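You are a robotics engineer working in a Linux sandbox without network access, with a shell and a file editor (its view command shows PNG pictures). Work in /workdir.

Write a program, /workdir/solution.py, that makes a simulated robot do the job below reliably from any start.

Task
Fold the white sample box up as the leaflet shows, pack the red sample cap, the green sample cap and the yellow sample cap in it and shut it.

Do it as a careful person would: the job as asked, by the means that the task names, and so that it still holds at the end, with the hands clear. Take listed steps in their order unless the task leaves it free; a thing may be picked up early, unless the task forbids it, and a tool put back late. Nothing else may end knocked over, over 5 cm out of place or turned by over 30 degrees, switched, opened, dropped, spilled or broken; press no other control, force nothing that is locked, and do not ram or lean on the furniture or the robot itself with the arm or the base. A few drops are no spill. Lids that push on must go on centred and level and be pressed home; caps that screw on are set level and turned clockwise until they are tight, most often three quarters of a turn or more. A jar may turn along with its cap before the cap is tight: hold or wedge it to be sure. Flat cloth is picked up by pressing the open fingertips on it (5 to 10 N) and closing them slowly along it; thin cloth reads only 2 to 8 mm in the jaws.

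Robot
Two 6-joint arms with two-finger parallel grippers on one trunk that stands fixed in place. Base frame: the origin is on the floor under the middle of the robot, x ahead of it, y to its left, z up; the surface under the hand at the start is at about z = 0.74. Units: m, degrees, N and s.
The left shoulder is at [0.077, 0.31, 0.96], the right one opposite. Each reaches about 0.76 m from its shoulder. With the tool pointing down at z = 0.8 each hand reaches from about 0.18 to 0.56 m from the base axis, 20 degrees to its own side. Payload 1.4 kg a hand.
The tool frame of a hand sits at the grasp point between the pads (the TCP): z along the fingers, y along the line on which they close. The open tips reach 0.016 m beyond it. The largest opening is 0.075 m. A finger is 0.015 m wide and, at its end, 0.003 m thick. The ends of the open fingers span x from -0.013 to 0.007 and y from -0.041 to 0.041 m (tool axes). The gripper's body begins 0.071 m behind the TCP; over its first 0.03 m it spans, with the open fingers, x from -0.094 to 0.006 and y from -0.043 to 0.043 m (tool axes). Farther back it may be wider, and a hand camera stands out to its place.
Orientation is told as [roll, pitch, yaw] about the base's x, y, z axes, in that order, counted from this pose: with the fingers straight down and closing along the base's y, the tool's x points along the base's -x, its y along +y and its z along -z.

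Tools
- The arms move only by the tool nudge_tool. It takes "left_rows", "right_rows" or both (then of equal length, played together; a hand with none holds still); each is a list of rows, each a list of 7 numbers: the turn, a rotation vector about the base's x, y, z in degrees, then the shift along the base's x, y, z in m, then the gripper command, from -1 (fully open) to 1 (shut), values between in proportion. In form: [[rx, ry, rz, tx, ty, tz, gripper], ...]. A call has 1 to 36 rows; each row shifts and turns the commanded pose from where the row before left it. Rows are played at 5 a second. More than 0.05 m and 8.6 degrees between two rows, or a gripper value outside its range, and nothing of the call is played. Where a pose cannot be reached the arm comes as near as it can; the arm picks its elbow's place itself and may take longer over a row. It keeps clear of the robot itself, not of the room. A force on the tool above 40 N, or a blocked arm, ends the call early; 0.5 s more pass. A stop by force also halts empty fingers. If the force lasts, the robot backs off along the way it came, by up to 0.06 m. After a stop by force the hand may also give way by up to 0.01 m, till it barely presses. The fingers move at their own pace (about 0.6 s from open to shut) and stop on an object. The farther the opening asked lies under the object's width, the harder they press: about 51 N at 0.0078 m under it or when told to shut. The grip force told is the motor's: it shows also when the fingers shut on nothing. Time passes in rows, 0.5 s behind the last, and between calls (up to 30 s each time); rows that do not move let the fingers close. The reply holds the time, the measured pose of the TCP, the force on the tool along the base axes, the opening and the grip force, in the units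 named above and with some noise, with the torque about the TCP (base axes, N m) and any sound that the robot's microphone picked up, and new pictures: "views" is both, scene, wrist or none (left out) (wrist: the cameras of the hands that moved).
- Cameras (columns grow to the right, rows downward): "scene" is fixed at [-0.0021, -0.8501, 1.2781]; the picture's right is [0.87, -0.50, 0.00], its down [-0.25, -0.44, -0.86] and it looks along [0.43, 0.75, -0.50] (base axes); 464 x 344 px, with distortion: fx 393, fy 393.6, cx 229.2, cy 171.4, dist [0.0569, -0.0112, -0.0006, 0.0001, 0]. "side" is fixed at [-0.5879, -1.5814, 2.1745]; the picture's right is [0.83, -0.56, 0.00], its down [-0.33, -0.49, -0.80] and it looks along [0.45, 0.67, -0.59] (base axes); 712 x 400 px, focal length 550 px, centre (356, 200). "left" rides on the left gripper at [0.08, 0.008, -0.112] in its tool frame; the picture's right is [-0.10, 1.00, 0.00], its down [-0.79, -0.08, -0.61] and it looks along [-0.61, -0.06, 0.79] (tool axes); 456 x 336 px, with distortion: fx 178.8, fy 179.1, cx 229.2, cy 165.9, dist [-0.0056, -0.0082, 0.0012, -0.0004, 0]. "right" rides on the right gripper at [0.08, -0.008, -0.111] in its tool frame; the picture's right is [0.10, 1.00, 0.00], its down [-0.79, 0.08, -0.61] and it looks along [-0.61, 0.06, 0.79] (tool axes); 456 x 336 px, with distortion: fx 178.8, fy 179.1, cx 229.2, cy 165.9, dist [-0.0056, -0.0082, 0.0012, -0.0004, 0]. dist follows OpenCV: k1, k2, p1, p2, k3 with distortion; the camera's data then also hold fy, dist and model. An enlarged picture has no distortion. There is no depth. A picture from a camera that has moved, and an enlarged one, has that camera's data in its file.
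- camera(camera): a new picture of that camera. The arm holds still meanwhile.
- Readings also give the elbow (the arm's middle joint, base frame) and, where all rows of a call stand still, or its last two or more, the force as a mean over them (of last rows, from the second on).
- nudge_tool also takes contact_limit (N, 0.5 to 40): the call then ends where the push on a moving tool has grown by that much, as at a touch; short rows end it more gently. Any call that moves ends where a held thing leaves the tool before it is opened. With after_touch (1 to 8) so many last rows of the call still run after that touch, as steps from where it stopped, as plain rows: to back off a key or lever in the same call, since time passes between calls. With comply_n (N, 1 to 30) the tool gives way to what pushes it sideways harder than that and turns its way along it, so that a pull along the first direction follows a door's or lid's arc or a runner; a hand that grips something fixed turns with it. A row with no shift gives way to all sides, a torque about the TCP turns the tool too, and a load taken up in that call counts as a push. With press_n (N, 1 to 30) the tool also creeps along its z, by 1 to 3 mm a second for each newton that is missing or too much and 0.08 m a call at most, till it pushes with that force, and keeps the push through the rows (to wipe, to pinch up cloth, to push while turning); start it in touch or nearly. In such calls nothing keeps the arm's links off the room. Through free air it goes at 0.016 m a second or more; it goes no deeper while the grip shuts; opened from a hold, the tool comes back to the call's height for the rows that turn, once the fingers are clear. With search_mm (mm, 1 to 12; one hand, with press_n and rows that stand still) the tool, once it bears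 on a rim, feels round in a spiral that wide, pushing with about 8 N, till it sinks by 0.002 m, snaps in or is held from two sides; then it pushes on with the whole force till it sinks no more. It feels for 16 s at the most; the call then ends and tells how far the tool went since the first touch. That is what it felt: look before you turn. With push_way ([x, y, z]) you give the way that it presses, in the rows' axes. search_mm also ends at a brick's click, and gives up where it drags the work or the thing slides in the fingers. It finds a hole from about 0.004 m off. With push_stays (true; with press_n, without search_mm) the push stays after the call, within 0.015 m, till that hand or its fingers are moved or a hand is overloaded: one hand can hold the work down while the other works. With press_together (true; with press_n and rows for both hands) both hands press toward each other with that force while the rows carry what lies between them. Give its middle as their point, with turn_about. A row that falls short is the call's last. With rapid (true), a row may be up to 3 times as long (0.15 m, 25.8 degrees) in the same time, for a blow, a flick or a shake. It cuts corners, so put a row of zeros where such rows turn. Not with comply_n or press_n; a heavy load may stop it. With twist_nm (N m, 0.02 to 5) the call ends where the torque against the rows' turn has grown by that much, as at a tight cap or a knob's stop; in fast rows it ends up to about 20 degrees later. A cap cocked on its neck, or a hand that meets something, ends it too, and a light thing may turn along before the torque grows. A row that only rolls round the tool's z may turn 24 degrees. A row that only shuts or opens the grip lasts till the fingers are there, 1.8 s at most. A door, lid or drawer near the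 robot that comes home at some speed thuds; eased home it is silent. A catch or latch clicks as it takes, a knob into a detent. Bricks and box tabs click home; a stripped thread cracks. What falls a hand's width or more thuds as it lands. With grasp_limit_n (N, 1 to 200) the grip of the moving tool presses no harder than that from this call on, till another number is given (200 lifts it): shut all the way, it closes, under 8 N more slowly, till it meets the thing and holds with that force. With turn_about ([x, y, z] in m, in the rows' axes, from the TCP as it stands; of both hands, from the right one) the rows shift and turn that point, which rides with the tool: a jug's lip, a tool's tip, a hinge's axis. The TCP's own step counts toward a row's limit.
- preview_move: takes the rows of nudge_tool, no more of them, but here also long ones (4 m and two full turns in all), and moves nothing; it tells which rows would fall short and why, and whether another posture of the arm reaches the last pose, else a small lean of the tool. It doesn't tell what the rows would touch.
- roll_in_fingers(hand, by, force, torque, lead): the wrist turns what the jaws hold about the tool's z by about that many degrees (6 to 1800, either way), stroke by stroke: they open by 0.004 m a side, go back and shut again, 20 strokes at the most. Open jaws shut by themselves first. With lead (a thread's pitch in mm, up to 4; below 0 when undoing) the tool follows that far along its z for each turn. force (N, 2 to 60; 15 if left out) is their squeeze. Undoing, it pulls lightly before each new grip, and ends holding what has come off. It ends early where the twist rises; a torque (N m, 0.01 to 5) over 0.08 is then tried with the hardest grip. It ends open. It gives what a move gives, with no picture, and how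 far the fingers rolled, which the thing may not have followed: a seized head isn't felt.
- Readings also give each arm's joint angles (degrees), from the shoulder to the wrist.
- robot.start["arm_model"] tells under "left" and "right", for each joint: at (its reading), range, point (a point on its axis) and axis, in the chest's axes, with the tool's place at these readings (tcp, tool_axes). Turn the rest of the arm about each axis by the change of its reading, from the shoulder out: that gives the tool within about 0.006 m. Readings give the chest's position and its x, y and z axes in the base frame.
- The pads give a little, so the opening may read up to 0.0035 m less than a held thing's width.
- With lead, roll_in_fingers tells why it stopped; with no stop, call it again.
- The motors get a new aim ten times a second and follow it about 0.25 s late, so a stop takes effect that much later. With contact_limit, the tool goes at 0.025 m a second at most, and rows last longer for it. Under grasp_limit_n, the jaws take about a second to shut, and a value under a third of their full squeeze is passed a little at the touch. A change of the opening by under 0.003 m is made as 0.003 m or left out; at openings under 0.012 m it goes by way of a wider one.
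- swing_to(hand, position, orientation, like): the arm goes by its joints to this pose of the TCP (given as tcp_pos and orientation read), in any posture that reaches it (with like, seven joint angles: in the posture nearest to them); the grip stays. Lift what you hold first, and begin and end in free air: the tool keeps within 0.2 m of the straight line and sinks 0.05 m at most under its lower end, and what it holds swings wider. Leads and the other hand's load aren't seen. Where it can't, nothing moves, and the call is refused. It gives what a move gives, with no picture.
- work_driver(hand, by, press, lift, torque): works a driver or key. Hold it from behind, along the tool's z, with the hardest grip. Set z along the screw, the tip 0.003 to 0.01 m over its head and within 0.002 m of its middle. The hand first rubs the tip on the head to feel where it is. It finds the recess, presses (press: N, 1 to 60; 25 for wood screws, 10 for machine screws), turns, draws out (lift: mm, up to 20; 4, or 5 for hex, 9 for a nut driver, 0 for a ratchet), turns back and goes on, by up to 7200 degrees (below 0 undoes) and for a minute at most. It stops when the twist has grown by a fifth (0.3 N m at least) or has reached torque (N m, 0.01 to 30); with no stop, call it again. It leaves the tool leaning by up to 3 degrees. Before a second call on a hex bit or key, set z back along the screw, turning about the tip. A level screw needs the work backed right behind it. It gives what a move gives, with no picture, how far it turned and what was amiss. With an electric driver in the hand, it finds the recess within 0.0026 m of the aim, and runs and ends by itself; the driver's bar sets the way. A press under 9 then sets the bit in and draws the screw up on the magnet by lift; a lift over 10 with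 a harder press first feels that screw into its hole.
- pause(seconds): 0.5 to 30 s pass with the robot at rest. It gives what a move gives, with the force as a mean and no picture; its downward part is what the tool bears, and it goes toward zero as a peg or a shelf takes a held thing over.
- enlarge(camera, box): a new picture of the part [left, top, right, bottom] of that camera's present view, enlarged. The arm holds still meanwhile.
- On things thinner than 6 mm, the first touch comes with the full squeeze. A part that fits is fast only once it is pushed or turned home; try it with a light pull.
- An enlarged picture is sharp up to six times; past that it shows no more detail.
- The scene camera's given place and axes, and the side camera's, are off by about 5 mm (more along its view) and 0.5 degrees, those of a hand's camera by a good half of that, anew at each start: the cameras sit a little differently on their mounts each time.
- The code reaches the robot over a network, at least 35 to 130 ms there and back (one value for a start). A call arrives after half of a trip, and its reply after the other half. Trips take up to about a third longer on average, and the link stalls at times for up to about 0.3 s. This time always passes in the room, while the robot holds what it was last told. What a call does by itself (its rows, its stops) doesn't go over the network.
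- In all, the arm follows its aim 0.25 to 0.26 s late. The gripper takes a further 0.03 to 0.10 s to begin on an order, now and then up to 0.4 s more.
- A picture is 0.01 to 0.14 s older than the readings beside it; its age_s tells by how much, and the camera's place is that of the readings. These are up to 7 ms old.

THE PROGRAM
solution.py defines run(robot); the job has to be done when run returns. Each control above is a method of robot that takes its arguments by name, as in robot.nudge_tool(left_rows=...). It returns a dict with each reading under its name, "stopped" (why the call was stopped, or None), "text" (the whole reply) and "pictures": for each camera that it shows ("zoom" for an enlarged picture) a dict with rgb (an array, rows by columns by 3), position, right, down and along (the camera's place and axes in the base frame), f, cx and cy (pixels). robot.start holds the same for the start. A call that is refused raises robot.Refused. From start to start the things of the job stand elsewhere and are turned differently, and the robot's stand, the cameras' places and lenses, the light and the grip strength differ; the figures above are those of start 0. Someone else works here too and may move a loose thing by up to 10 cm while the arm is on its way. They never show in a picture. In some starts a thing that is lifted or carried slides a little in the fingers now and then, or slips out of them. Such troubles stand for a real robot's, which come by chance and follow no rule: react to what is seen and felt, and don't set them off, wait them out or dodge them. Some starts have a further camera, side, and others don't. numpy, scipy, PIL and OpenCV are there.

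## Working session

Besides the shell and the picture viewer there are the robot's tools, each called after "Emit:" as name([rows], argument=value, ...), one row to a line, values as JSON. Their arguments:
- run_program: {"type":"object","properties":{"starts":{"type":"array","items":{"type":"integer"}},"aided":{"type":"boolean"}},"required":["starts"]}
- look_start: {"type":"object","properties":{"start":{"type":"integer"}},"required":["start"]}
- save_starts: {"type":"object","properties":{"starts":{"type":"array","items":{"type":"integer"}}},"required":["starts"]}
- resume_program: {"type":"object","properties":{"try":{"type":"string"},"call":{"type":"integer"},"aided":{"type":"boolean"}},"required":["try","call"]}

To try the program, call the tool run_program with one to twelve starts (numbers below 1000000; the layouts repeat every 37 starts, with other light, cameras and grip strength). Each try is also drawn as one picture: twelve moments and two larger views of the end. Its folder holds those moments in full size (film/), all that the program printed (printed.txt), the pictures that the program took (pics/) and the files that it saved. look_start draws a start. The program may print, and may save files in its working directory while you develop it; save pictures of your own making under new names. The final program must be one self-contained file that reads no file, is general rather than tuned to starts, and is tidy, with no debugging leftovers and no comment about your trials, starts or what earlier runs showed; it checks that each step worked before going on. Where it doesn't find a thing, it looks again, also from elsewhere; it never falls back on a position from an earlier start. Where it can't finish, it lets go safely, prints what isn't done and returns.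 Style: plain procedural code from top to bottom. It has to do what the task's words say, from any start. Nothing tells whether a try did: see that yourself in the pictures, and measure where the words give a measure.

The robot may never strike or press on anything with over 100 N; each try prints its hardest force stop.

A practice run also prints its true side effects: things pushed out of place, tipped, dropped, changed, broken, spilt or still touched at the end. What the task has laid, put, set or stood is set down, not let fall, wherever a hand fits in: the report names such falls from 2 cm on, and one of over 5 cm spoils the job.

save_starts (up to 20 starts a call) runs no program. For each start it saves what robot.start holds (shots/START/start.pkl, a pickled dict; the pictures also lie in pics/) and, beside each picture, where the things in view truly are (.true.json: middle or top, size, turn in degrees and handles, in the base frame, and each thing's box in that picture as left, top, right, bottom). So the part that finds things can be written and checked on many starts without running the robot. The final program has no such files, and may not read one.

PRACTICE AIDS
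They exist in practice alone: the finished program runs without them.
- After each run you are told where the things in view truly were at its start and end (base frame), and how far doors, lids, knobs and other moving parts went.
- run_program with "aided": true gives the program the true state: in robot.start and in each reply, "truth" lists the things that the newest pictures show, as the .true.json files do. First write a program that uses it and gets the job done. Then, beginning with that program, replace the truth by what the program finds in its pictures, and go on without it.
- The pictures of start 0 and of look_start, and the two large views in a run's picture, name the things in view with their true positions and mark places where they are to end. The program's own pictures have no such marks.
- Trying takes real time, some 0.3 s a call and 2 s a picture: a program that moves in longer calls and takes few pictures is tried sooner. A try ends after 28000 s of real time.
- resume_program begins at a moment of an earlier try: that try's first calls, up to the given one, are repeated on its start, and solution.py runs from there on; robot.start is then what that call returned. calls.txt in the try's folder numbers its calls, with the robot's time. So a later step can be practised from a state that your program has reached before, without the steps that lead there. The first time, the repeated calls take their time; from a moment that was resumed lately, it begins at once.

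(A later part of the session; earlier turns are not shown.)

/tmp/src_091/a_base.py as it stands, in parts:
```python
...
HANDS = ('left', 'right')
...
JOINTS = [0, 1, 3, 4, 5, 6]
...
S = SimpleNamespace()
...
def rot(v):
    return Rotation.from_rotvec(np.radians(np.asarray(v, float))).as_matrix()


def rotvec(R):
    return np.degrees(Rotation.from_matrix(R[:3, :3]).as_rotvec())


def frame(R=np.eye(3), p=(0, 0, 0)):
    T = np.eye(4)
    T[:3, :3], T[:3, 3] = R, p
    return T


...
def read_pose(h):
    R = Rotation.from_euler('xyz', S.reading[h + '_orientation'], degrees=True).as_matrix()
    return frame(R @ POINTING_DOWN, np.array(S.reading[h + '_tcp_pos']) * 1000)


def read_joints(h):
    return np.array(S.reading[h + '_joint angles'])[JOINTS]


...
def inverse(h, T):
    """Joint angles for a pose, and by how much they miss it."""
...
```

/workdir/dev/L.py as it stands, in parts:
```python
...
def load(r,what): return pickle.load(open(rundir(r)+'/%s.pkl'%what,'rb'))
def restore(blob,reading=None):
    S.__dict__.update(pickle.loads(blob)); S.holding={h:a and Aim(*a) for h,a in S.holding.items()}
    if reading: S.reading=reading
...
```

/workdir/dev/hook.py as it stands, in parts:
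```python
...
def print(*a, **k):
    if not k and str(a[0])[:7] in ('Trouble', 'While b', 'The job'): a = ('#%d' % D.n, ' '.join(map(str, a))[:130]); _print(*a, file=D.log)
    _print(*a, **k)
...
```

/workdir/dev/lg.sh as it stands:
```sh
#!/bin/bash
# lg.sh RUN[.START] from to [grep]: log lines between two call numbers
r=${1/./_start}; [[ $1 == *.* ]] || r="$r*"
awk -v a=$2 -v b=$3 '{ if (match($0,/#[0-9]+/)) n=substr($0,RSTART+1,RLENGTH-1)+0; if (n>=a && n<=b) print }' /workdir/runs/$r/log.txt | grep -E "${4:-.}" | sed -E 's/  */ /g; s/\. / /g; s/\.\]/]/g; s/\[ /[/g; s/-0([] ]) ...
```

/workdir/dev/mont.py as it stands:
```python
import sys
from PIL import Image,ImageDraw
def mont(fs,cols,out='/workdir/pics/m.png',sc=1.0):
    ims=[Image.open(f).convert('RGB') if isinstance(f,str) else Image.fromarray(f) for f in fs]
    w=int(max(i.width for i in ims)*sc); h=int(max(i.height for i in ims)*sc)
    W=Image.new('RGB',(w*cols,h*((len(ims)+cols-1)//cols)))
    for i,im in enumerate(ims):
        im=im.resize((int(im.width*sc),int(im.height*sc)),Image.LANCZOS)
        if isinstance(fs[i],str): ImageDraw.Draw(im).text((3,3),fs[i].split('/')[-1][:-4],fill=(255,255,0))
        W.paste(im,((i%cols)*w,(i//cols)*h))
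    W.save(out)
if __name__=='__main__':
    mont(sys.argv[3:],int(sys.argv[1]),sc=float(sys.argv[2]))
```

Emit:
run_program(starts=[4,16,8,13,3,7], aided=true)

```text
start 4: the program ran to its end; ended at 944 s after 581 calls; force stops 0; side effects: none; picture: runs/093_start4/film.png
truly, at the start (base frame, m): white sample box middle [0.506, -0.145, 0.741], turned 178.0 degrees; red sample cap middle [0.403, 0.203, 0.753], turned 28.0 degrees; white sample box inside top [0.506, -0.147, 0.743], turned 178.0 degrees; green sample cap middle [0.742, 0.218, 0.753], turned -159.0 degrees; yellow sample cap middle [0.594, 0.281, 0.753], turned 117.0 degrees; white sample box right side middle [0.394, -0.142, 0.741], turned to 0.0 degrees (shut 90.0, open 0.0); white sample box right front ear middle [0.398, -0.025, 0.741], turned to -0.0 degrees (shut 90.0, open 0.0); purple paste jar middle [0.385, 0.395, 0.759], turned -90.0 degrees; white sample box right back ear middle [0.391, -0.259, 0.741], turned to 0.0 degrees (shut 90.0, open 0.0); white paste jar middle [0.385, 0.565, 0.759], turned -90.0 degrees; white sample box front wall middle [0.51, -0.028, 0.741], turned to -0.0 degrees (shut 90.0, open 0.0); white sample box wall top middle [0.51, 0.001, 0.741], turned to -0.0 degrees (shut 90.0, open 0.0); white sample box inner wall middle [0.511, 0.029, 0.741], turned to 0.0 degrees (shut 90.0, open 0.0); white sample box back wall middle [0.503, -0.263, 0.741], turned to -0.0 degrees (shut 90.0, open 0.0); white sample box right lid wing middle [0.398, -0.375, 0.741], turned to 0.0 degrees (shut 90.0, open 0.0); white sample box left side middle [0.619, -0.148, 0.741], turned to 0.0 degrees (shut 90.0, open 0.0)
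truly, at the end (base frame, m): white sample box middle [0.428, -0.137, 0.742], turned 176.0 degrees; red sample cap middle [0.403, 0.203, 0.753], turned 28.0 degrees; white sample box inside top [0.428, -0.139, 0.743], turned 176.0 degrees; green sample cap middle [0.742, 0.218, 0.753], turned -159.0 degrees; yellow sample cap middle [0.594, 0.281, 0.753], turned 117.0 degrees; white sample box inner wall middle [0.434, -0.038, 0.796], turned to 71.6 degrees (shut 90.0, open 0.0); white sample box wall top middle [0.436, -0.014, 0.785], turned to 38.0 degrees (shut 90.0, open 0.0); white sample box front wall middle [0.435, -0.03, 0.762], turned to 52.2 degrees (shut 90.0, open 0.0); white sample box right front ear middle [0.377, -0.045, 0.767], turned to 89.6 degrees (shut 90.0, open 0.0); white sample box left front ear middle [0.494, -0.052, 0.77], turned to 88.0 degrees (shut 90.0, open 0.0); white sample box right back ear middle [0.364, -0.22, 0.767], turned to 92.8 degrees (shut 90.0, open 0.0); white sample box left back ear middle [0.483, -0.233, 0.77], turned to 82.4 degrees (shut 90.0, open 0.0); white sample box right side middle [0.342, -0.131, 0.767], turned to 90.0 degrees (shut 90.0, open 0.0); white sample box back wall middle [0.42, -0.254, 0.742], turned to 0.0 degrees (shut 90.0, open 0.0); white sample box left side middle [0.517, -0.143, 0.767], turned to 84.0 degrees (shut 90.0, open 0.0); white sample box lid middle [0.413, -0.366, 0.741], turned to -0.0 degrees (shut 90.0, open 0.0)
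truly, parts that move: white sample box right side turns from 90 (shut) to 0 (open) degrees: 0 at the start, -0.1 to 160.6 on the way, 90 at the end; white sample box right front ear turns from 90 (shut) to 0 (open) degrees: -0 at the start, -76.7 to 172 on the way, 89.6 at the end; white sample box right back ear turns from 90 (shut) to 0 (open) degrees: 0 at the start, -76.7 to 172 on the way, 92.8 at the end; white sample box front wall turns from 90 (shut) to 0 (open) degrees: -0 at the start, -1.2 to 91.2 on the way, 52.2 at the end; white sample box wall top turns from 90 (shut) to 0 (open) degrees: -0 at the start, -0 to 70.6 on the way, 38 at the end; white sample box inner wall turns from 90 (shut) to 0 (open) degrees: 0 at the start, -0.5 to 121 on the way, 71.6 at the end; white sample box back wall turns from 90 (shut) to 0 (open) degrees: -0 at the start, -0.8 to 6.1 on the way, 0 at the end; white sample box right lid wing turns from 90 (shut) to 0 (open) degrees: 0 at the start, 0 to 0.1 on the way, 0.1 at the end
11@281 x2
13@303 x5
#577 The job is not finished: could not see to it that the tabs are locked
calls 581 clock 944.4

start 16: the program ran to its end; ended at 1130 s after 732 calls; force stops 0; side effects: none; picture: runs/093_start16/film.png
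truly, at the start (base frame, m): white sample box middle [0.478, -0.183, 0.741], turned 148.0 degrees; red sample cap middle [0.429, 0.175, 0.753], turned 64.0 degrees; white sample box inside top [0.477, -0.184, 0.743], turned 148.0 degrees; green sample cap middle [0.59, 0.108, 0.753], turned 26.0 degrees; yellow sample cap middle [0.749, 0.17, 0.753], turned -100.0 degrees; white paste jar middle [0.385, 0.465, 0.759], turned -90.0 degrees; white sample box right side middle [0.383, -0.123, 0.741], turned to 0.0 degrees (shut 90.0, open 0.0); white sample box right back ear middle [0.321, -0.222, 0.741], turned to 0.0 degrees (shut 90.0, open 0.0); white sample box right front ear middle [0.446, -0.024, 0.741], turned to -0.0 degrees (shut 90.0, open 0.0); white sample box back wall middle [0.415, -0.282, 0.741], turned to -0.0 degrees (shut 90.0, open 0.0); purple paste jar middle [0.385, 0.295, 0.759], turned -90.0 degrees; white sample box right lid wing middle [0.268, -0.325, 0.741], turned to 0.0 degrees (shut 90.0, open 0.0); white sample box front wall middle [0.541, -0.084, 0.741], turned to -0.0 degrees (shut 90.0, open 0.0); white sample box lid middle [0.356, -0.377, 0.741], turned to -0.0 degrees (shut 90.0, open 0.0); white sample box wall top middle [0.556, -0.059, 0.741], turned to -0.0 degrees (shut 90.0, open 0.0); teal box middle [0.57, 0.38, 0.767], turned -90.0 degrees
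truly, at the end (base frame, m): white sample box middle [0.403, -0.059, 0.741], turned 178.0 degrees; red sample cap middle [0.399, -0.104, 0.756], turned -23.0 degrees; white sample box inside top [0.403, -0.06, 0.743], turned 178.0 degrees; green sample cap middle [0.441, -0.037, 0.756], turned 54.0 degrees; yellow sample cap middle [0.749, 0.17, 0.753], turned -100.0 degrees; white sample box right front ear middle [0.349, 0.032, 0.767], turned to 89.6 degrees (shut 90.0, open 0.0); white sample box wall top middle [0.406, 0.03, 0.793], turned to 80.6 degrees (shut 90.0, open 0.0); white sample box front wall middle [0.406, 0.033, 0.767], turned to 89.5 degrees (shut 90.0, open 0.0); white sample box inner wall middle [0.406, 0.026, 0.768], turned to 98.5 degrees (shut 90.0, open 0.0); white sample box right side middle [0.317, -0.055, 0.767], turned to 90.5 degrees (shut 90.0, open 0.0); white sample box right lid wing middle [0.292, -0.287, 0.742], turned to -0.0 degrees (shut 90.0, open 0.0); white sample box lid flap middle [0.389, -0.395, 0.742], turned to 0.1 degrees (shut 90.0, open 0.0); white sample box left front ear middle [0.463, 0.027, 0.767], turned to 89.6 degrees (shut 90.0, open 0.0); white sample box lid middle [0.394, -0.288, 0.742], turned to -0.0 degrees (shut 90.0, open 0.0); purple paste jar middle [0.385, 0.295, 0.759], turned -90.0 degrees; white sample box right back ear middle [0.342, -0.143, 0.767], turned to 92.4 degrees (shut 90.0, open 0.0)
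truly, parts that move: white sample box right side turns from 90 (shut) to 0 (open) degrees: 0 at the start, -0.3 to 161.1 on the way, 90.5 at the end; white sample box right back ear turns from 90 (shut) to 0 (open) degrees: 0 at the start, -78.5 to 172 on the way, 92.4 at the end; white sample box right front ear turns from 90 (shut) to 0 (open) degrees: -0 at the start, -78.5 to 172 on the way, 89.6 at the end; white sample box back wall turns from 90 (shut) to 0 (open) degrees: -0 at the start, -2.1 to 1.1 on the way, 0 at the end; white sample box right lid wing turns from 90 (shut) to 0 (open) degrees: 0 at the start, 0 to 0 on the way, -0 at the end; white sample box front wall turns from 90 (shut) to 0 (open) degrees: -0 at the start, -1 to 91 on the way, 89.5 at the end; white sample box lid turns from 90 (shut) to 0 (open) degrees: -0 at the start, -0.1 to -0 on the way, -0 at the end; white sample box wall top turns from 90 (shut) to 0 (open) degrees: -0 at the start, -0 to 96.7 on the way, 80.6 at the end
#241 Trouble before a front ear is in: the left hand is held up
#267 Trouble before a front ear is in: stopped in row 2 (left hand): the arm was blocked; the commanded pose is now the measured one
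#302 Trouble before a front ear is in: the left hand is held up
8@230 x4
13@390 x2
#524 Trouble before the tray stands by the caps: an arm cannot get to where it is wanted
14@503 x2
#569 Trouble before the red cap is packed: stopped in row 6 (left hand): the held thing left the tool; the commanded pose is now the me
15@558 x2
#632 Trouble before the yellow cap is packed: the yellow cap is out of reach
#648 Trouble before the yellow cap is packed: the yellow cap is out of reach
#664 Trouble before the yellow cap is packed: the yellow cap is out of reach
#680 Trouble before the yellow cap is packed: the yellow cap is out of reach
#696 Trouble before the yellow cap is packed: the yellow cap is out of reach
#712 Trouble before the yellow cap is packed: the yellow cap is out of reach
17@629 x6
#728 The job is not finished: could not see to it that the yellow cap is packed
calls 732 clock 1130.2

start 8: the program ran to its end; ended at 716 s after 472 calls; force stops 0; side effects: none; picture: runs/093_start8/film.png
truly, at the start (base frame, m): white sample box middle [0.467, -0.224, 0.741], turned 171.0 degrees; red sample cap middle [0.521, 0.021, 0.753], turned 100.0 degrees; white sample box inside top [0.467, -0.225, 0.743], turned 171.0 degrees; green sample cap middle [0.68, 0.039, 0.753], turned 168.0 degrees; yellow sample cap middle [0.361, 0.164, 0.753], turned -64.0 degrees; white paste jar middle [0.335, 0.415, 0.759], turned -90.0 degrees; white sample box right side middle [0.356, -0.206, 0.741], turned to 0.0 degrees (shut 90.0, open 0.0); white sample box right front ear middle [0.375, -0.09, 0.741], turned to -0.0 degrees (shut 90.0, open 0.0); white sample box right back ear middle [0.338, -0.321, 0.741], turned to 0.0 degrees (shut 90.0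, open 0.0); purple paste jar middle [0.335, 0.245, 0.759], turned -90.0 degrees; white sample box front wall middle [0.485, -0.108, 0.741], turned to -0.0 degrees (shut 90.0, open 0.0); white sample box wall top middle [0.49, -0.079, 0.741], turned to -0.0 degrees (shut 90.0, open 0.0); white sample box back wall middle [0.449, -0.339, 0.741], turned to -0.0 degrees (shut 90.0, open 0.0); white sample box inner wall middle [0.494, -0.051, 0.741], turned to 0.0 degrees (shut 90.0, open 0.0); white sample box right lid wing middle [0.33, -0.437, 0.741], turned to 0.0 degrees (shut 90.0, open 0.0); teal box middle [0.52, 0.33, 0.767], turned -90.0 degrees
truly, at the end (base frame, m): white sample box middle [0.378, -0.034, 0.741], turned -179.0 degrees; red sample cap middle [0.377, -0.075, 0.756], turned 29.0 degrees; white sample box inside top [0.378, -0.036, 0.743], turned -179.0 degrees; green sample cap middle [0.68, 0.039, 0.753], turned 168.0 degrees; yellow sample cap middle [0.361, 0.164, 0.753], turned -64.0 degrees; white sample box wall top middle [0.377, 0.055, 0.793], turned to 81.0 degrees (shut 90.0, open 0.0); white sample box right front ear middle [0.32, 0.054, 0.766], turned to 89.6 degrees (shut 90.0, open 0.0); white sample box front wall middle [0.376, 0.058, 0.767], turned to 89.5 degrees (shut 90.0, open 0.0); white sample box inner wall middle [0.377, 0.051, 0.768], turned to 98.1 degrees (shut 90.0, open 0.0); white sample box right lid wing middle [0.28, -0.268, 0.742], turned to 0.0 degrees (shut 90.0, open 0.0); white sample box lid flap middle [0.384, -0.37, 0.742], turned to 0.1 degrees (shut 90.0, open 0.0); white sample box right side middle [0.292, -0.035, 0.767], turned to 91.2 degrees (shut 90.0, open 0.0); purple paste jar middle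 [0.335, 0.245, 0.759], turned -90.0 degrees; white sample box lid middle [0.382, -0.263, 0.742], turned to -0.0 degrees (shut 90.0, open 0.0); white sample box left front ear middle [0.433, 0.056, 0.767], turned to 89.6 degrees (shut 90.0, open 0.0); white sample box right back ear middle [0.322, -0.122, 0.766], turned to 92.9 degrees (shut 90.0, open 0.0)
truly, parts that move: white sample box right side turns from 90 (shut) to 0 (open) degrees: 0 at the start, 0 to 161.4 on the way, 91.2 at the end; white sample box right front ear turns from 90 (shut) to 0 (open) degrees: -0 at the start, -78.9 to 172 on the way, 89.6 at the end; white sample box right back ear turns from 90 (shut) to 0 (open) degrees: 0 at the start, -78.9 to 172 on the way, 92.9 at the end; white sample box front wall turns from 90 (shut) to 0 (open) degrees: -0 at the start, -0.1 to 90.6 on the way, 89.5 at the end; white sample box wall top turns from 90 (shut) to 0 (open) degrees: -0 at the start, -0.1 to 98 on the way, 81 at the end; white sample box back wall turns from 90 (shut) to 0 (open) degrees: -0 at the start, -2.2 to 1.9 on the way, 0 at the end; white sample box inner wall turns from 90 (shut) to 0 (open) degrees: 0 at the start, 0 to 108.6 on the way, 98.1 at the end; white sample box right lid wing turns from 90 (shut) to 0 (open) degrees: 0 at the start, 0 to 0.1 on the way, 0 at the end
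#381 Trouble before the green cap is packed: stopped in row 3 (left hand): the arm was blocked; the commanded pose is now the measured 
#386 Trouble before the green cap is packed: stopped in row 18 (left hand): the arm was blocked; the commanded pose is now the measured
#387 While backing off: stopped in row 4 (left hand): the arm was blocked; the commanded pose is now the measured one
#414 Trouble before the green cap is packed: the green cap is out of reach
#420 Trouble before the green cap is packed: stopped in row 19 (left hand): the arm was blocked; the commanded pose is now the measured
#436 Trouble before the green cap is packed: the green cap is out of reach
#452 Trouble before the green cap is packed: the green cap is out of reach
16@379 x4
#468 The job is not finished: could not see to it that the green cap is packed
calls 472 clock 716.4

start 13: the program ran to its end; ended at 1132 s after 674 calls; force stops 0; side effects: none; picture: runs/093_start13/film.png
truly, at the start (base frame, m): white sample box middle [0.402, -0.093, 0.741], turned 143.0 degrees; red sample cap middle [0.258, 0.242, 0.753], turned -114.0 degrees; white sample box inside top [0.401, -0.095, 0.743], turned 143.0 degrees; green sample cap middle [0.485, 0.19, 0.753], turned 106.0 degrees; yellow sample cap middle [0.389, 0.146, 0.753], turned -97.0 degrees; white sample box back wall middle [0.332, -0.187, 0.741], turned to -0.0 degrees (shut 90.0, open 0.0); white sample box right back ear middle [0.243, -0.12, 0.741], turned to 0.0 degrees (shut 90.0, open 0.0); white sample box right side middle [0.312, -0.026, 0.741], turned to 0.0 degrees (shut 90.0, open 0.0); purple paste jar middle [0.235, 0.345, 0.759], turned -90.0 degrees; white sample box right front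 ear middle [0.383, 0.068, 0.741], turned to -0.0 degrees (shut 90.0, open 0.0); white sample box lid middle [0.265, -0.277, 0.741], turned to 0.0 degrees (shut 90.0, open 0.0); white sample box right lid wing middle [0.181, -0.219, 0.741], turned to 0.0 degrees (shut 90.0, open 0.0); white sample box left back ear middle [0.422, -0.254, 0.741], turned to 0.0 degrees (shut 90.0, open 0.0); white sample box left side middle [0.492, -0.161, 0.741], turned to 0.0 degrees (shut 90.0, open 0.0); white sample box front wall middle [0.473, 0.0, 0.741], turned to -0.0 degrees (shut 90.0, open 0.0); white sample box left lid wing middle [0.345, -0.341, 0.741], turned to 0.0 degrees (shut 90.0, open 0.0)
truly, at the end (base frame, m): white sample box middle [0.411, 0.069, 0.741], turned 179.0 degrees; red sample cap middle [0.409, 0.019, 0.756], turned -107.0 degrees; white sample box inside top [0.411, 0.067, 0.743], turned 179.0 degrees; green sample cap middle [0.451, 0.087, 0.756], turned 129.0 degrees; yellow sample cap middle [0.373, 0.088, 0.756], turned -96.0 degrees; white sample box lid middle [0.409, -0.08, 0.862], turned to 29.1 degrees (shut 90.0, open 0.0); white sample box lid flap middle [0.409, -0.084, 0.956], turned to 75.7 degrees (shut 90.0, open 0.0); white sample box right lid wing middle [0.329, -0.061, 0.87], turned to 95.6 degrees (shut 90.0, open 0.0); white sample box left lid wing middle [0.489, -0.063, 0.87], turned to 95.9 degrees (shut 90.0, open 0.0); white sample box wall top middle [0.412, 0.157, 0.793], turned to 82.4 degrees (shut 90.0, open 0.0); white sample box right side middle [0.325, 0.07, 0.767], turned to 90.8 degrees (shut 90.0, open 0.0); white sample box inner wall middle [0.412, 0.153, 0.768], turned to 96.7 degrees (shut 90.0,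 open 0.0); white sample box left side middle [0.497, 0.067, 0.767], turned to 90.2 degrees (shut 90.0, open 0.0); white sample box right back ear middle [0.352, -0.017, 0.767], turned to 92.3 degrees (shut 90.0, open 0.0); white sample box front wall middle [0.413, 0.161, 0.767], turned to 89.5 degrees (shut 90.0, open 0.0); white sample box back wall middle [0.409, -0.041, 0.76], turned to 46.2 degrees (shut 90.0, open 0.0)
truly, parts that move: white sample box back wall turns from 90 (shut) to 0 (open) degrees: -0 at the start, -2.2 to 90.6 on the way, 46.2 at the end; white sample box right back ear turns from 90 (shut) to 0 (open) degrees: 0 at the start, -77.5 to 172 on the way, 92.3 at the end; white sample box right side turns from 90 (shut) to 0 (open) degrees: 0 at the start, 0 to 160.8 on the way, 90.8 at the end; white sample box right front ear turns from 90 (shut) to 0 (open) degrees: -0 at the start, -77.5 to 172 on the way, 89.6 at the end; white sample box lid turns from 90 (shut) to 0 (open) degrees: 0 at the start, -1.5 to 59.4 on the way, 29.1 at the end; white sample box right lid wing turns from 90 (shut) to 0 (open) degrees: 0 at the start, 0 to 172 on the way, 95.6 at the end; white sample box left back ear turns from 90 (shut) to 0 (open) degrees: 0 at the start, -77.1 to 167.2 on the way, 88.9 at the end; white sample box left side turns from 90 (shut) to 0 (open) degrees: 0 at the start, 0 to 160.7 on the way, 90.2 at the end
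#670 The job is not finished: could not see to it that the lid is shut
calls 674 clock 1131.5

start 3: the program ran to its end; ended at 1079 s after 675 calls; force stops 0; side effects: none; picture: runs/093_start3/film.png
truly, at the start (base frame, m): white sample box middle [0.489, -0.146, 0.741], turned 171.0 degrees; red sample cap middle [0.236, 0.162, 0.753], turned 30.0 degrees; white sample box inside top [0.489, -0.148, 0.743], turned 171.0 degrees; green sample cap middle [0.401, 0.129, 0.753], turned 166.0 degrees; yellow sample cap middle [0.273, -0.037, 0.753], turned -35.0 degrees; purple paste jar middle [0.235, 0.245, 0.759], turned -90.0 degrees; white sample box right front ear middle [0.396, -0.013, 0.741], turned to -0.0 degrees (shut 90.0, open 0.0); white sample box right side middle [0.378, -0.129, 0.741], turned to 0.0 degrees (shut 90.0, open 0.0); white sample box right back ear middle [0.36, -0.244, 0.741], turned to 0.0 degrees (shut 90.0, open 0.0); white sample box inner wall middle [0.516, 0.026, 0.741], turned to 0.0 degrees (shut 90.0, open 0.0); white sample box wall top middle [0.511, -0.002, 0.741], turned to -0.0 degrees (shut 90.0, open 0.0); teal box middle [0.42, 0.33, 0.767], turned -90.0 degrees; white sample box front wall middle [0.507, -0.03, 0.741], turned to -0.0 degrees (shut 90.0, open 0.0); white sample box back wall middle [0.471, -0.262, 0.741], turned to -0.0 degrees (shut 90.0, open 0.0); white sample box right lid wing middle [0.352, -0.36, 0.741], turned to 0.0 degrees (shut 90.0, open 0.0); white paste jar middle [0.235, 0.415, 0.759], turned -90.0 degrees
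truly, at the end (base frame, m): white sample box middle [0.394, 0.038, 0.741], turned 178.0 degrees; red sample cap middle [0.391, -0.008, 0.756], turned 27.0 degrees; white sample box inside top [0.394, 0.036, 0.743], turned 178.0 degrees; green sample cap middle [0.432, 0.056, 0.756], turned 150.0 degrees; yellow sample cap middle [0.358, 0.059, 0.756], turned -45.0 degrees; white sample box lid middle [0.394, 0.03, 0.798], turned to 88.9 degrees (shut 90.0, open 0.0); white sample box wall top middle [0.397, 0.126, 0.793], turned to 81.9 degrees (shut 90.0, open 0.0); white sample box lid flap middle [0.397, 0.118, 0.783], turned to 89.8 degrees (shut 90.0, open 0.0); white sample box inner wall middle [0.397, 0.122, 0.768], turned to 97.2 degrees (shut 90.0, open 0.0); white sample box front wall middle [0.397, 0.129, 0.767], turned to 89.5 degrees (shut 90.0, open 0.0); white sample box left front ear middle [0.455, 0.124, 0.767], turned to 89.6 degrees (shut 90.0, open 0.0); white sample box right front ear middle [0.34, 0.128, 0.767], turned to 89.6 degrees (shut 90.0, open 0.0); white sample box left lid wing middle [0.476, 0.032, 0.779], turned to 91.1 degrees (shut 90.0, open 0.0); white sample box right lid wing middle [0.314, 0.038, 0.779], turned to 94.7 degrees (shut 90.0, open 0.0); white sample box back wall middle [0.391, -0.055, 0.767], turned to 87.2 degrees (shut 90.0, open 0.0); white sample box left side middle [0.481, 0.035, 0.767], turned to 89.8 degrees (shut 90.0, open 0.0)
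truly, parts that move: white sample box right front ear turns from 90 (shut) to 0 (open) degrees: -0 at the start, -78.2 to 172 on the way, 89.6 at the end; white sample box right side turns from 90 (shut) to 0 (open) degrees: 0 at the start, 0 to 161 on the way, 90.6 at the end; white sample box right back ear turns from 90 (shut) to 0 (open) degrees: 0 at the start, -78.2 to 172 on the way, 89.5 at the end; white sample box inner wall turns from 90 (shut) to 0 (open) degrees: 0 at the start, -0.5 to 111 on the way, 97.2 at the end; white sample box wall top turns from 90 (shut) to 0 (open) degrees: -0 at the start, -0 to 98.1 on the way, 81.9 at the end; white sample box front wall turns from 90 (shut) to 0 (open) degrees: -0 at the start, -0.2 to 90.8 on the way, 89.5 at the end; white sample box back wall turns from 90 (shut) to 0 (open) degrees: -0 at the start, -2.1 to 90.6 on the way, 87.2 at the end; white sample box right lid wing turns from 90 (shut) to 0 (open) degrees: 0 at the start, 0 to 172 on the way, 94.7 at the end
#362 Trouble before the tabs are locked: stopped in row 5 (left hand): the held thing left the tool; the commanded pose is now the meas
The box is folded, packed and shut.
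calls 675 clock 1078.5

start 7: the program ran to its end; ended at 1125 s after 719 calls; force stops 0; side effects: none; picture: runs/093_start7/film.png
truly, at the start (base frame, m): white sample box middle [0.467, -0.203, 0.741], turned 168.0 degrees; red sample cap middle [0.47, 0.183, 0.753], turned -80.0 degrees; white sample box inside top [0.467, -0.204, 0.743], turned 168.0 degrees; green sample cap middle [0.382, 0.127, 0.753], turned 101.0 degrees; yellow sample cap middle [0.646, 0.131, 0.753], turned 166.0 degrees; white sample box right side middle [0.358, -0.179, 0.741], turned to 0.0 degrees (shut 90.0, open 0.0); white sample box right front ear middle [0.382, -0.064, 0.741], turned to -0.0 degrees (shut 90.0, open 0.0); white sample box right back ear middle [0.334, -0.294, 0.741], turned to 0.0 degrees (shut 90.0, open 0.0); white sample box front wall middle [0.492, -0.088, 0.741], turned to -0.0 degrees (shut 90.0, open 0.0); purple paste jar middle [0.335, 0.295, 0.759], turned -90.0 degrees; white sample box wall top middle [0.498, -0.06, 0.741], turned to -0.0 degrees (shut 90.0, open 0.0); white sample box inner wall middle [0.504, -0.032, 0.741], turned to 0.0 degrees (shut 90.0, open 0.0); white sample box back wall middle [0.443, -0.317, 0.741], turned to -0.0 degrees (shut 90.0, open 0.0); white sample box right lid wing middle [0.32, -0.409, 0.741], turned to 0.0 degrees (shut 90.0, open 0.0); white sample box left side middle [0.577, -0.226, 0.741], turned to 0.0 degrees (shut 90.0, open 0.0); white sample box left front ear middle [0.601, -0.111, 0.741], turned to -0.0 degrees (shut 90.0, open 0.0)
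truly, at the end (base frame, m): white sample box middle [0.408, 0.046, 0.741], turned 172.0 degrees; white sample box inside top [0.407, 0.045, 0.743], turned 172.0 degrees; green sample cap middle [0.446, 0.062, 0.756], turned 131.0 degrees; yellow sample cap middle [0.376, 0.071, 0.756], turned 148.0 degrees; white sample box lid middle [0.407, 0.039, 0.797], turned to 89.7 degrees (shut 90.0, open 0.0); white sample box wall top middle [0.42, 0.134, 0.793], turned to 81.7 degrees (shut 90.0, open 0.0); white sample box lid flap middle [0.418, 0.126, 0.78], turned to 89.3 degrees (shut 90.0, open 0.0); white sample box inner wall middle [0.419, 0.13, 0.768], turned to 97.4 degrees (shut 90.0, open 0.0); white sample box front wall middle [0.42, 0.137, 0.767], turned to 89.5 degrees (shut 90.0, open 0.0); white sample box right lid wing middle [0.33, 0.054, 0.778], turned to 101.1 degrees (shut 90.0, open 0.0); white sample box right front ear middle [0.363, 0.142, 0.767], turned to 89.6 degrees (shut 90.0, open 0.0); white sample box left front ear middle [0.476, 0.126, 0.767], turned to 89.6 degrees (shut 90.0, open 0.0); white sample box left lid wing middle [0.487, 0.033, 0.777], turned to 93.1 degrees (shut 90.0, open 0.0); white sample box right side middle [0.322, 0.058, 0.767], turned to 89.9 degrees (shut 90.0, open 0.0); white sample box back wall middle [0.395, -0.045, 0.767], turned to 87.3 degrees (shut 90.0, open 0.0); white sample box left side middle [0.494, 0.035, 0.767], turned to 89.3 degrees (shut 90.0, open 0.0)
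truly, parts that move: white sample box right side turns from 90 (shut) to 0 (open) degrees: 0 at the start, 0 to 160.8 on the way, 89.9 at the end; white sample box right front ear turns from 90 (shut) to 0 (open) degrees: -0 at the start, -77.3 to 172 on the way, 89.6 at the end; white sample box right back ear turns from 90 (shut) to 0 (open) degrees: 0 at the start, -77.3 to 172 on the way, 89.4 at the end; white sample box front wall turns from 90 (shut) to 0 (open) degrees: -0 at the start, -0.1 to 90.7 on the way, 89.5 at the end; white sample box wall top turns from 90 (shut) to 0 (open) degrees: -0 at the start, -0 to 97.7 on the way, 81.7 at the end; white sample box inner wall turns from 90 (shut) to 0 (open) degrees: 0 at the start, -0.9 to 110.6 on the way, 97.4 at the end; white sample box back wall turns from 90 (shut) to 0 (open) degrees: -0 at the start, -4.8 to 90.6 on the way, 87.3 at the end; white sample box right lid wing turns from 90 (shut) to 0 (open) degrees: 0 at the start, 0 to 172 on the way, 101.1 at the end
#220 Trouble before the inner wall is off the table: a panel does not come up
7@166 x2
13@315 x2
17@469 x2
18@510 x2
The box is folded, packed and shut.
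calls 719 clock 1124.5
```

```bash
cd /workdir; W=230 dev/lg.sh 093.8 376 425 | cut -c1-230 | grep -v "recover/overlook\|SEE . recover"
```

```text
 #376 pack/move_cap/set_down l [1 42 12] w69 F[0 0 -1]
 #377 pack/move_cap/set_down l [2 41 82] w69 F[2 -1 0]
#379 SEE l move_cap/set_down/glance ok 145/0.90 box 381,-43,179 (378,-34,181) rs=91 ls=91 rfe=94(90) rbe=94 lfe=93(90) lbe=85 fw=89 wt=81 iw=98
#379 CAPS red [378 -85][377 -75]
15@357 the red cap is packed x1: box 381,-43,179 (378,-34,181) rs=91 ls=91 rfe=94(90) rbe=94 lfe=93(90) lbe=85 fw=89 wt=81 iw=98
==== step 16 call 379 the green cap is packed
 #380 put_aside/move_cap/take_cap/see_cap/travel l [-283 -82 52] w75 F[-2 0 -1]
#381 STOP put_aside/move_cap/take_cap/see_cap/travel stopped in row 3 (left hand): the arm was blocked; the commanded pose is now the measured 
 #381 put_aside/move_cap/take_cap/see_cap/travel l [-302 -72 124] w75 F[0 1 2]
#381 Trouble before the green cap is packed: stopped in row 3 (left hand): the arm was blocked; the commanded pose is now the measured 
 #382 recover/back_off l [-299 -73 112] w75 F[-1 1 0]
 #383 recover/back_off l [-298 -74 109] w75 F[0 0 0]
 #384 recover/back_off r [101 335 195] w74 F[0 1 0]
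 #385 recover/back_off r [101 335 195] w74 F[0 0 0]
#386 Trouble before the green cap is packed: stopped in row 18 (left hand): the arm was blocked; the commanded pose is now the measured
#387 STOP recover/back_off stopped in row 4 (left hand): the arm was blocked; the commanded pose is now the measured 
 #387 recover/back_off l [113 -367 191] w75 F[0 1 0]
#387 While backing off: stopped in row 4 (left hand): the arm was blocked; the commanded pose is now the measured one
 #388 recover/back_off r [103 333 192] w74 F[0 0 0]
 #389 recover/back_off r [103 333 192] w74 F[0 0 -1]
#402 CAPS red [382 -84][377 -75] yellow [366 150][361 164]
 #403 put_aside/move_cap/take_cap/see_cap/travel l [-285 -76 59] w75 F[-2 1 0]
 #404 put_aside/move_cap/take_cap/see_cap/travel l [-301 -69 117] w75 F[1 1 0]
#406 CAPS green [697 17][680 39]
 #407 put_aside/move_cap/take_cap/see_cap/travel l [-306 -67 113] w75 F[2 -1 0]
 #408 put_aside/move_cap/take_cap/see_cap/travel l [-293 -73 65] w75 F[1 0 0]
#410 CAPS green [702 14][680 39]
 #411 put_aside/move_cap/take_cap/settle l [-299 -70 33] w75 F[-1 1 -1]
 lag l [-3 2.6 11.4] aim [-302 -67 44]
 #412 put_aside/move_cap/take_cap/settle l [-307 -65 61] w75 F[4 -2 0]
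 lag l [4.9 -1.7 -17 ] aim [-302 -67 44]
#414 CAPS green [717 6][680 39]
#414 Trouble before the green cap is packed: the green cap is out of reach
 #415 recover/back_off l [-301 -69 42] w75 F[0 0 -1]
#416 REACH recover/back_off left  row 5 (row 5: the arm is stretched; short by 0.013 m and 0.0 degrees)
 #416 recover/back_off l [-293 -72 78] w75 F[-1 0 0]
 #417 recover/back_off l [-301 -68 115] w75 F[0 -1 0]
 #418 recover/back_off r [112 335 198] w74 F[0 0 0]
 #419 recover/back_off r [112 335 198] w74 F[0 0 0]
#420 Trouble before the green cap is packed: stopped in row 19 (left hand): the arm was blocked; the commanded pose is now the measured
 #421 recover/back_off l [123 -374 187] w75 F[1 0 0]
 #422 recover/back_off l [120 -375 189] w75 F[0 1 0]
 #423 recover/back_off r [115 334 195] w74 F[-1 -1 0]
 #424 recover/back_off r [115 334 195] w74 F[0 0 0]
```

```bash
cd /workdir; cat > dev/rw.py <<'E'
"""rw.py RUN.START n... : readings of calls"""
exec(open('/workdir/dev/L.py').read())
R={r[0]:r for r in load(sys.argv[1],'rows')}
for n in map(int,sys.argv[2:]):
    _,name,st,kw,r,est,ang,sent=R[n]; print('#',n,name,st,r.get('stopped'))
    for h in HANDS:
        if h+'_rows' in kw:
            A=np.array(kw[h+'_rows']); print(' ',h,len(A),'rows sum',A[:,:3].sum(0).round(0),(A[:,3:6].sum(0)*1000).round(0),'from',sent[h][0][:3,3].round(0),'-> tcp',(np.array(r[h+'_tcp_pos'])*1000).round(0),r[h+'_orientation'],'q',r[h+'_joint angles'],'F',r[h+'_contact_force'])
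    for k in r:
        if 'reach' in k or 'heard' in k or 'kept' in k or 'clear' in k: print('  ',k,r[k])
E
python3 dev/rw.py 093.8 380 381 386 387 420
```

```text
# 380 nudge_tool pack/put_aside/move_cap/take_cap/see_cap/travel None
  left 21 rows sum [-13. -17.  76.] [276. 115. -21.] from [385. -58. 842.] -> tcp [654.  62. 794.] [0.5, -36.4, -23.2] q [21.9, 81.7, 0.0, 18.6, 43.3, 89.8, -1.0] F [1.5, -0.4, -1.3]
# 381 nudge_tool pack/put_aside/move_cap/take_cap/see_cap/travel stopped in row 3 (left hand): the arm was blocked; the commanded pose is now the measured one
  left 3 rows sum [-1. -3.  0.] [ 7. -5. 27.] from [654.  62. 794.] -> tcp [674.  52. 861.] [0.3, -44.4, -22.6] q [22.0, 76.8, 0.0, 16.9, 41.8, 89.9, -0.4] F [-0.4, -0.6, 1.6]
# 386 nudge_tool recover/overlook/travel stopped in row 18 (left hand): the arm was blocked; the commanded pose is now the measured one
  left 18 rows sum [ 9. 48. 24.] [-413.  281.  118.] from [670.  54. 847.] -> tcp [265. 331. 956.] [-1.2, 4.3, 1.2] q [-7.8, -0.3, 0.0, 111.2, 73.5, 89.3, -6.6] F [-0.5, -0.5, -0.7]
# 387 nudge_tool recover/back_off stopped in row 4 (left hand): the arm was blocked; the commanded pose is now the measured one
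  left 4 rows sum [-0.  0. -0.] [0. 0. 0.] from [265. 331. 956.] -> tcp [260. 330. 952.] [-1.2, 5.4, 1.1] q [-7.7, -0.3, 0.0, 112.5, 73.3, 89.4, -6.6] F [0.0, -0.8, -0.3]
# 420 nudge_tool recover/overlook/travel stopped in row 19 (left hand): the arm was blocked; the commanded pose is now the measured one
  left 19 rows sum [ 9. 48. 24.] [-416.  286.  113.] from [673.  49. 852.] -> tcp [247. 336. 949.] [0.1, 8.1, 0.4] q [-8.1, -0.4, 0.0, 113.9, 74.5, 91.2, -7.7] F [-1.0, 0.1, 0.1]
```

```bash
cd /workdir; cat dev/ov.py; cat > dev/pv.py <<'E'
"""pv.py RUN.START n... : plain views"""
exec(open('/workdir/dev/L.py').read())
V={v['n']:v for v in load(sys.argv[1],'views')}
I=[cv2.imdecode(V[int(n)]['picture']['png'],1)[...,::-1] for n in sys.argv[2:]]
while len(I)%3 and len(I)>3: I.append(I[0]*0)
cv2.imwrite('pics/m.png',np.vstack([np.hstack(I[i:i+3]) for i in range(0,len(I),3)]))
E
python3 dev/pv.py 093.8 406 410 414
```

```text
"""ov.py RUN n...: the views of these calls with the outline that the program expected after its fit (green hit, red miss)"""
exec(open('/workdir/dev/L.py').read())
from mont import mont
def rgb_of(p): return p if 'rgb' in p else dict(p,rgb=cv2.imdecode(p['png'],1))
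def prepare(v):
    restore(v['S'],v['reading']); S.mounts_seen={h:[0]*9 for h in HANDS}; return make_view(v['h'],rgb_of(v['picture']))
def drawn(view,v,sc=2):
    im=cv2.resize(rgb_of(v['picture'])['rgb'],None,fx=sc,fy=sc,interpolation=cv2.INTER_CUBIC)
    o=outline(view,inv(box_frame())@camera_pose(view),S.angle); r,clear=find_edges(view,o,np.full(len(o.P),1.3))
    for u,ok in zip(o.U,(clear>0.15)&(np.abs(r)<2.2*o.noise)): cv2.circle(im,tuple(((u+.5)*sc-.5).round().astype(int).tolist()),1,(0,255,0) if ok else (255,0,0),-1)
    cv2.putText(im,str(v['n']),(5,22),0,.7,(255,255,0),2); return im
if __name__=='__main__':
    out=[]
    for n in sys.argv[1:]:
        if '.' in n or n[0]=='0' or n[0]=='r': V=load(n.lstrip('r'),'views'); continue
        v=[v for v in V if v['n']==int(n)][0]; view=prepare(v); print(n,absorb(view),list(S.unknown)); out.append(drawn(view,v))
    mont(out,2 if len(out)>1 else 1,sc=1 if len(out)<2 else 0.7)
```

View /workdir/pics/m.png

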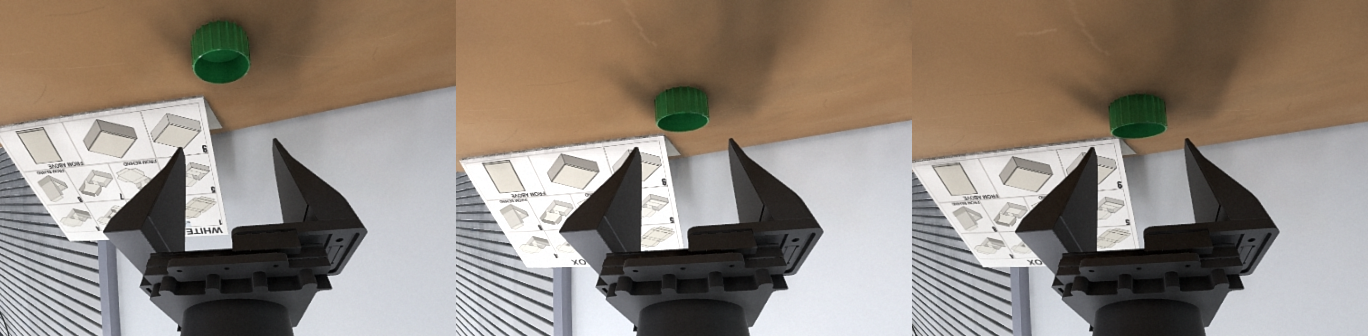

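```bash
cd /workdir; cat > dev/r3.py <<'E'
exec(open('/workdir/dev/L.py').read())
run=sys.argv[1]; R={r[0]:r for r in load(run,'rows')}; V=load(run,'views'); v=[v for v in V if v['n']<=int(sys.argv[2])][-1]; restore(v['S'],v['reading'])
print(S.arm['left'].range.T, S.estimate[4:28].round(1))
for n in map(int,sys.argv[2:]):
    _,name,st,kw,r,est,ang,sent=R[n]; T=sent['left'][0]; Q=[inverse('left',T)]
    for row in kw.get('left_rows',[]):
        T=frame(rot(row[:3])@T[:3,:3],T[:3,3]+1000*np.array(row[3:6])); Q.append(inverse('left',T))
    print(n,'elbow',np.round([q[2] for q,m in Q]).astype(int),'cmd',Q[-1][0].round(1),'meas',np.array(r['left_joint angles'])[JOINTS], 'clock',r['clock'])
E
python3 dev/r3.py 093.8 380 381 382 383 386 387 403 404 405 407 408 409 411 412 413 415 416 417; python3 dev/rw.py 093.8 382 | tail -3
```

```text
[[-148.  -88.    2.  -88.    2. -118.]
 [ 173.  118.  175.   88.  178.  118.]] [ 1.3 -0.4  0.8 -4.3 -0.4  0.9  0.2  0.3 -0.4 -0.4 -0.2 -0.2 -7.1  1.   0.2  0.2 -1.1 -0.1  0.   0.4 -0.5 -0.2 -0.4  0.1]
380 elbow [65 65 65 65 64 63 62 61 60 58 56 54 52 50 47 44 40 35 29 14 25 25] cmd [22.  76.4 24.8 39.  90.  -0.6] meas [21.9 81.7 18.6 43.3 89.8 -1. ] clock 567.9
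381 elbow [19 23 25 25] cmd [22.  76.4 24.8 39.  90.  -0.6] meas [22.  76.8 16.9 41.8 89.9 -0.4] clock 569.5
382 elbow [19 19 19 19 19] cmd [21.9 76.  18.7 40.9 89.9 -0.5] meas [22.  77.6 17.3 42.1 89.9 -0.4] clock 571.1
383 elbow [19 19 19] cmd [21.9 76.  18.7 40.9 89.9 -0.5] meas [22.  77.6 17.7 42.1 89.9 -0.4] clock 572.1
386 elbow [ 19  19  44  55  64  71  77  82  86  90  94  97 100 103 106 108 110 110 110] cmd [ -8.   -0.  109.6  77.   90.7  -7.3] meas [ -7.8  -0.3 111.2  73.5  89.3  -6.6] clock 579.1
387 elbow [111 111 111 111 111] cmd [ -7.9  -0.3 111.2  73.5  89.3  -6.6] meas [ -7.7  -0.3 112.5  73.3  89.4  -6.6] clock 581.0
403 elbow [95 95 92 90 87 84 81 78 74 70 66 60 53 43 22 28 28] cmd [22.1 74.8 28.2 36.9 90.3 -0.6] meas [22.3 78.6 24.  39.9 90.5 -0.1] clock 608.8
404 elbow [23 26 28 28] cmd [22.1 74.8 28.2 36.9 90.3 -0.6] meas [22.1 72.2 28.1 35.  90.1 -0.7] clock 610.0
405 elbow [28] cmd [22.1 74.8 28.2 36.9 90.3 -0.6] meas [22.2 72.1 29.2 35.  90.2 -0.7] clock 611.1
407 elbow [28 22 21 27 27] cmd [22.2 75.8 27.4 34.7 90.3 -0.6] meas [22.2 72.  30.6 31.3 90.1 -0.7] clock 616.0
408 elbow [31 29 27 27] cmd [22.2 75.8 27.4 34.7 90.3 -0.6] meas [22.3 78.5 24.1 37.5 90.3 -0.7] clock 617.2
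409 elbow [27] cmd [22.2 75.8 27.4 34.7 90.3 -0.6] meas [22.2 79.1 23.6 37.6 90.2 -0.7] clock 618.3
411 elbow [27 27 27 26 26] cmd [22.3 80.8 25.7 31.2 90.3 -0.6] meas [22.3 84.3 20.  35.1 90.3 -0.7] clock 619.7
412 elbow [26 29 29] cmd [22.4 78.3 29.1 28.8 90.2 -0.4] meas [22.3 78.4 28.1 29.1 90.3 -0.6] clock 620.7
413 elbow [29] cmd [22.4 78.3 29.1 28.8 90.2 -0.4] meas [22.3 78.9 28.1 29.9 90.3 -0.6] clock 621.8
415 elbow [29 28 28 28 28] cmd [22.3 78.8 28.4 29.8 90.2 -0.6] meas [22.3 80.  27.7 30.3 90.3 -0.6] clock 627.0
416 elbow [28 27 24 18 20  2  2] cmd [22.3 87.   2.  51.8 90.2 -0.6] meas [22.3 80.  18.1 41.8 90.2 -0.7] clock 628.6
417 elbow [20  2] cmd [22.3 87.   2.  51.8 90.2 -0.6] meas [22.3 77.3 17.5 41.5 90.2 -0.7] clock 629.5
# 382 nudge_tool recover/back_off None
  left 4 rows sum [0. 0. 0.] [0. 0. 0.] from [674.  52. 861.] -> tcp [671.  54. 850.] [0.3, -43.1, -22.5] q [22.0, 77.6, 0.0, 17.3, 42.1, 89.9, -0.4] F [1.2, -0.7, 0.4]
```

```bash
cd /workdir; cat > dev/r4.py <<'E'
exec(open('/workdir/dev/L.py').read())
E=[]
for d in sorted(glob.glob('runs/09[13]*')):
    R=pickle.load(open(d+'/rows.pkl','rb'))
    for i,(n,name,st,kw,r,est,ang,sent) in enumerate(R):
        if name=='nudge_tool' and st.endswith('travel') and not r.get('stopped'):
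            h=[h for h in HANDS if h+'_rows' in kw][0]; T=sent[h][0]
            if len(kw[h+'_rows'])==36: continue
            for row in kw[h+'_rows']: T=frame(rot(row[:3])@T[:3,:3],T[:3,3]+1000*np.array(row[3:6]))
            S.reading=r; M=read_pose(h); e=(M-T)[:3,3]; a=norm(rotvec(M@inv(T))); E.append((*e,a,read_joints(h)[2]))
            if norm(e)>9 or a>3: print(d[5:],n,st[-45:],h[0],e.round(0),'%.1f'%a,'elbow',read_joints(h)[2],[r[k][:60] for k in r if 'reach' in k])
E=np.array(E); print(len(E))
for lo,hi in((0,35),(35,45),(45,60),(60,80),(80,100),(100,180)):
    m=(E[:,4]>=lo)&(E[:,4]<hi); print(lo,m.sum(),E[m,:4].mean(0).round(1),E[m,:4].std(0).round(1))
E
python3 dev/r4.py; grep -l swing_to dev/*.py
```

```text
091_start13 355 go_to/carry/travel l [-1.  3.  1.] 5.1 elbow 46.3 []
091_start14 501 go_to/carry/travel l [-1.  6.  4.] 6.5 elbow 51.6 []
091_start16 393 roll_front/travel l [-5. 13. -7.] 10.3 elbow 99.7 []
091_start16 426 go_to/carry/travel l [-0.  4.  3.] 4.3 elbow 42.3 []
091_start16 427 go_to/carry/travel l [-4.  6. -8.] 2.1 elbow 16.5 []
091_start16 465 recover/overlook/travel l [ 1. -2. 10.] 1.1 elbow 109.4 []
091_start16 478 pack/move_cap/hover/see_cap/travel l [ 7. -2. 10.] 1.9 elbow 34.7 []
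091_start16 533 recover/overlook/travel l [1. 2. 9.] 0.6 elbow 94.9 []
091_start36 438 go_to/carry/travel l [-5.  6.  5.] 3.1 elbow 52.3 []
091_start7 374 go_to/carry/travel l [1. 3. 4.] 9.9 elbow 52.5 []
093_start13 353 go_to/carry/travel l [-1.  3.  4.] 3.5 elbow 44.4 []
093_start13 651 shut_lid/tuck/travel l [-0.  9. -5.] 2.0 elbow 93.3 []
093_start16 143 fold_ear/travel r [-18.  20.  22.] 63.2 elbow 27.2 ['row 14 (row 14: joint 4 at its end (1 is at the shoulder); s']
093_start16 237 fold_ear/travel l [ -3.   5. -10.] 1.4 elbow 24.4 []
093_start16 255 recover/overlook/travel l [ 2. -3. 12.] 1.7 elbow 69.1 []
093_start16 266 fold_ear/travel l [-3.  5. 18.] 1.1 elbow 18.7 ['row 18 (row 18: the arm is stretched; short by 0.004 m and 0']
093_start16 273 recover/overlook/travel l [ -5.   2. -25.] 3.4 elbow 116.9 []
093_start16 293 fold_ear/travel l [ -3.   4. -17.] 2.2 elbow 18.7 []
093_start16 294 fold_ear/travel l [ 8. -6. 26.] 3.5 elbow 22.5 []
093_start16 307 recover/overlook/travel l [-1. -1. 15.] 2.9 elbow 108.0 []
093_start16 327 fold_ear/travel l [ 4. -0. 10.] 1.2 elbow 38.4 []
093_start16 328 fold_ear/travel l [-3.  2. -9.] 1.2 elbow 38.7 []
093_start16 365 stand_side/travel l [ -5.   1. -13.] 1.5 elbow 86.8 []
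093_start16 371 stand_side/travel l [ -3.   2. -10.] 1.8 elbow 27.6 []
093_start16 372 stand_side/travel l [ 3. -2. 11.] 1.7 elbow 31.3 []
093_start16 391 roll_front/travel l [ 0. -0.  9.] 1.8 elbow 80.0 []
093_start16 453 roll_front/travel l [-9. 14. -3.] 10.6 elbow 96.3 []
093_start16 506 go_to/carry/travel l [-8. 11.  2.] 8.3 elbow 54.4 []
093_start16 507 go_to/carry/travel l [ -5.   8. -15.] 1.8 elbow 17.9 []
093_start16 541 go_to/carry/travel l [-15.   7.   8.] 2.0 elbow 15.7 ['row 9 (row 9: joint 4 at its end (1 is at the shoulder); sho']
093_start16 542 go_to/carry/travel l [-6. -4. 24.] 2.8 elbow 15.1 ['row 1 (row 1: joint 4 at its end (1 is at the shoulder); sho']
093_start16 543 go_to/carry/travel l [-7. -1. 15.] 1.6 elbow 14.7 ['row 1 (row 1: joint 4 at its end (1 is at the shoulder); sho']
093_start16 544 go_to/carry/travel l [-12.  10. -14.] 3.1 elbow 14.5 ["row 1 (row 1: the arm can't take that pose from this posture"]
093_start16 545 go_to/carry/travel l [-11.  11. -21.] 3.5 elbow 15.5 ["row 1 (row 1: the arm can't take that pose from this posture"]
093_start7 371 roll_front/travel l [-5. 10. -4.] 8.7 elbow 93.6 []
093_start7 409 go_to/carry/travel l [-1.  4.  5.] 3.7 elbow 33.9 []
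093_start8 32 ps/put_aside/move_cap/take_cap/see_cap/travel l [-8.  4. -7.] 1.6 elbow 49.6 []
093_start8 33 ps/put_aside/move_cap/take_cap/see_cap/travel l [ 7. -4. 11.] 1.8 elbow 45.0 []
093_start8 43 lear_caps/put_aside/move_cap/bring_cap/travel l [ 9. -5. 11.] 1.8 elbow 106.6 []
093_start8 343 go_to/carry/travel l [-2.  3. -1.] 3.0 elbow 44.8 []
093_start8 344 go_to/carry/travel l [ -3.   5. -11.] 2.4 elbow 28.4 []
093_start8 380 ck/put_aside/move_cap/take_cap/see_cap/travel l [ -7.   5. -27.] 3.4 elbow 18.6 []
093_start8 399 recover/overlook/travel l [6. 2. 6.] 1.3 elbow 93.2 []
093_start8 403 ck/put_aside/move_cap/take_cap/see_cap/travel l [ -6.   1. -21.] 2.8 elbow 24.0 []
093_start8 404 ck/put_aside/move_cap/take_cap/see_cap/travel l [11. -5. 34.] 4.6 elbow 28.1 []
093_start8 407 ck/put_aside/move_cap/take_cap/see_cap/travel l [ 8. -3. 29.] 4.0 elbow 30.6 []
093_start8 408 ck/put_aside/move_cap/take_cap/see_cap/travel l [ -5.   2. -15.] 2.3 elbow 24.1 []
840
0 36 [-1.8  2.3  1.3  3.6] [ 6.2  5.  14.5 10.1]
35 31 [0.4 0.8 1.6 0.9] [1.9 1.9 4.2 0.9]
45 91 [0.1 0.7 1.9 0.9] [2.2 2.1 2.6 1.5]
60 148 [-0.1  0.8  0.4  0.5] [1.6 1.7 2.8 0.3]
80 230 [-0.5  0.8  0.3  0.6] [1.9 2.3 3.1 1.1]
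100 304 [-0.3  0.3 -0.   0.5] [2.  1.7 3.  0.3]
```

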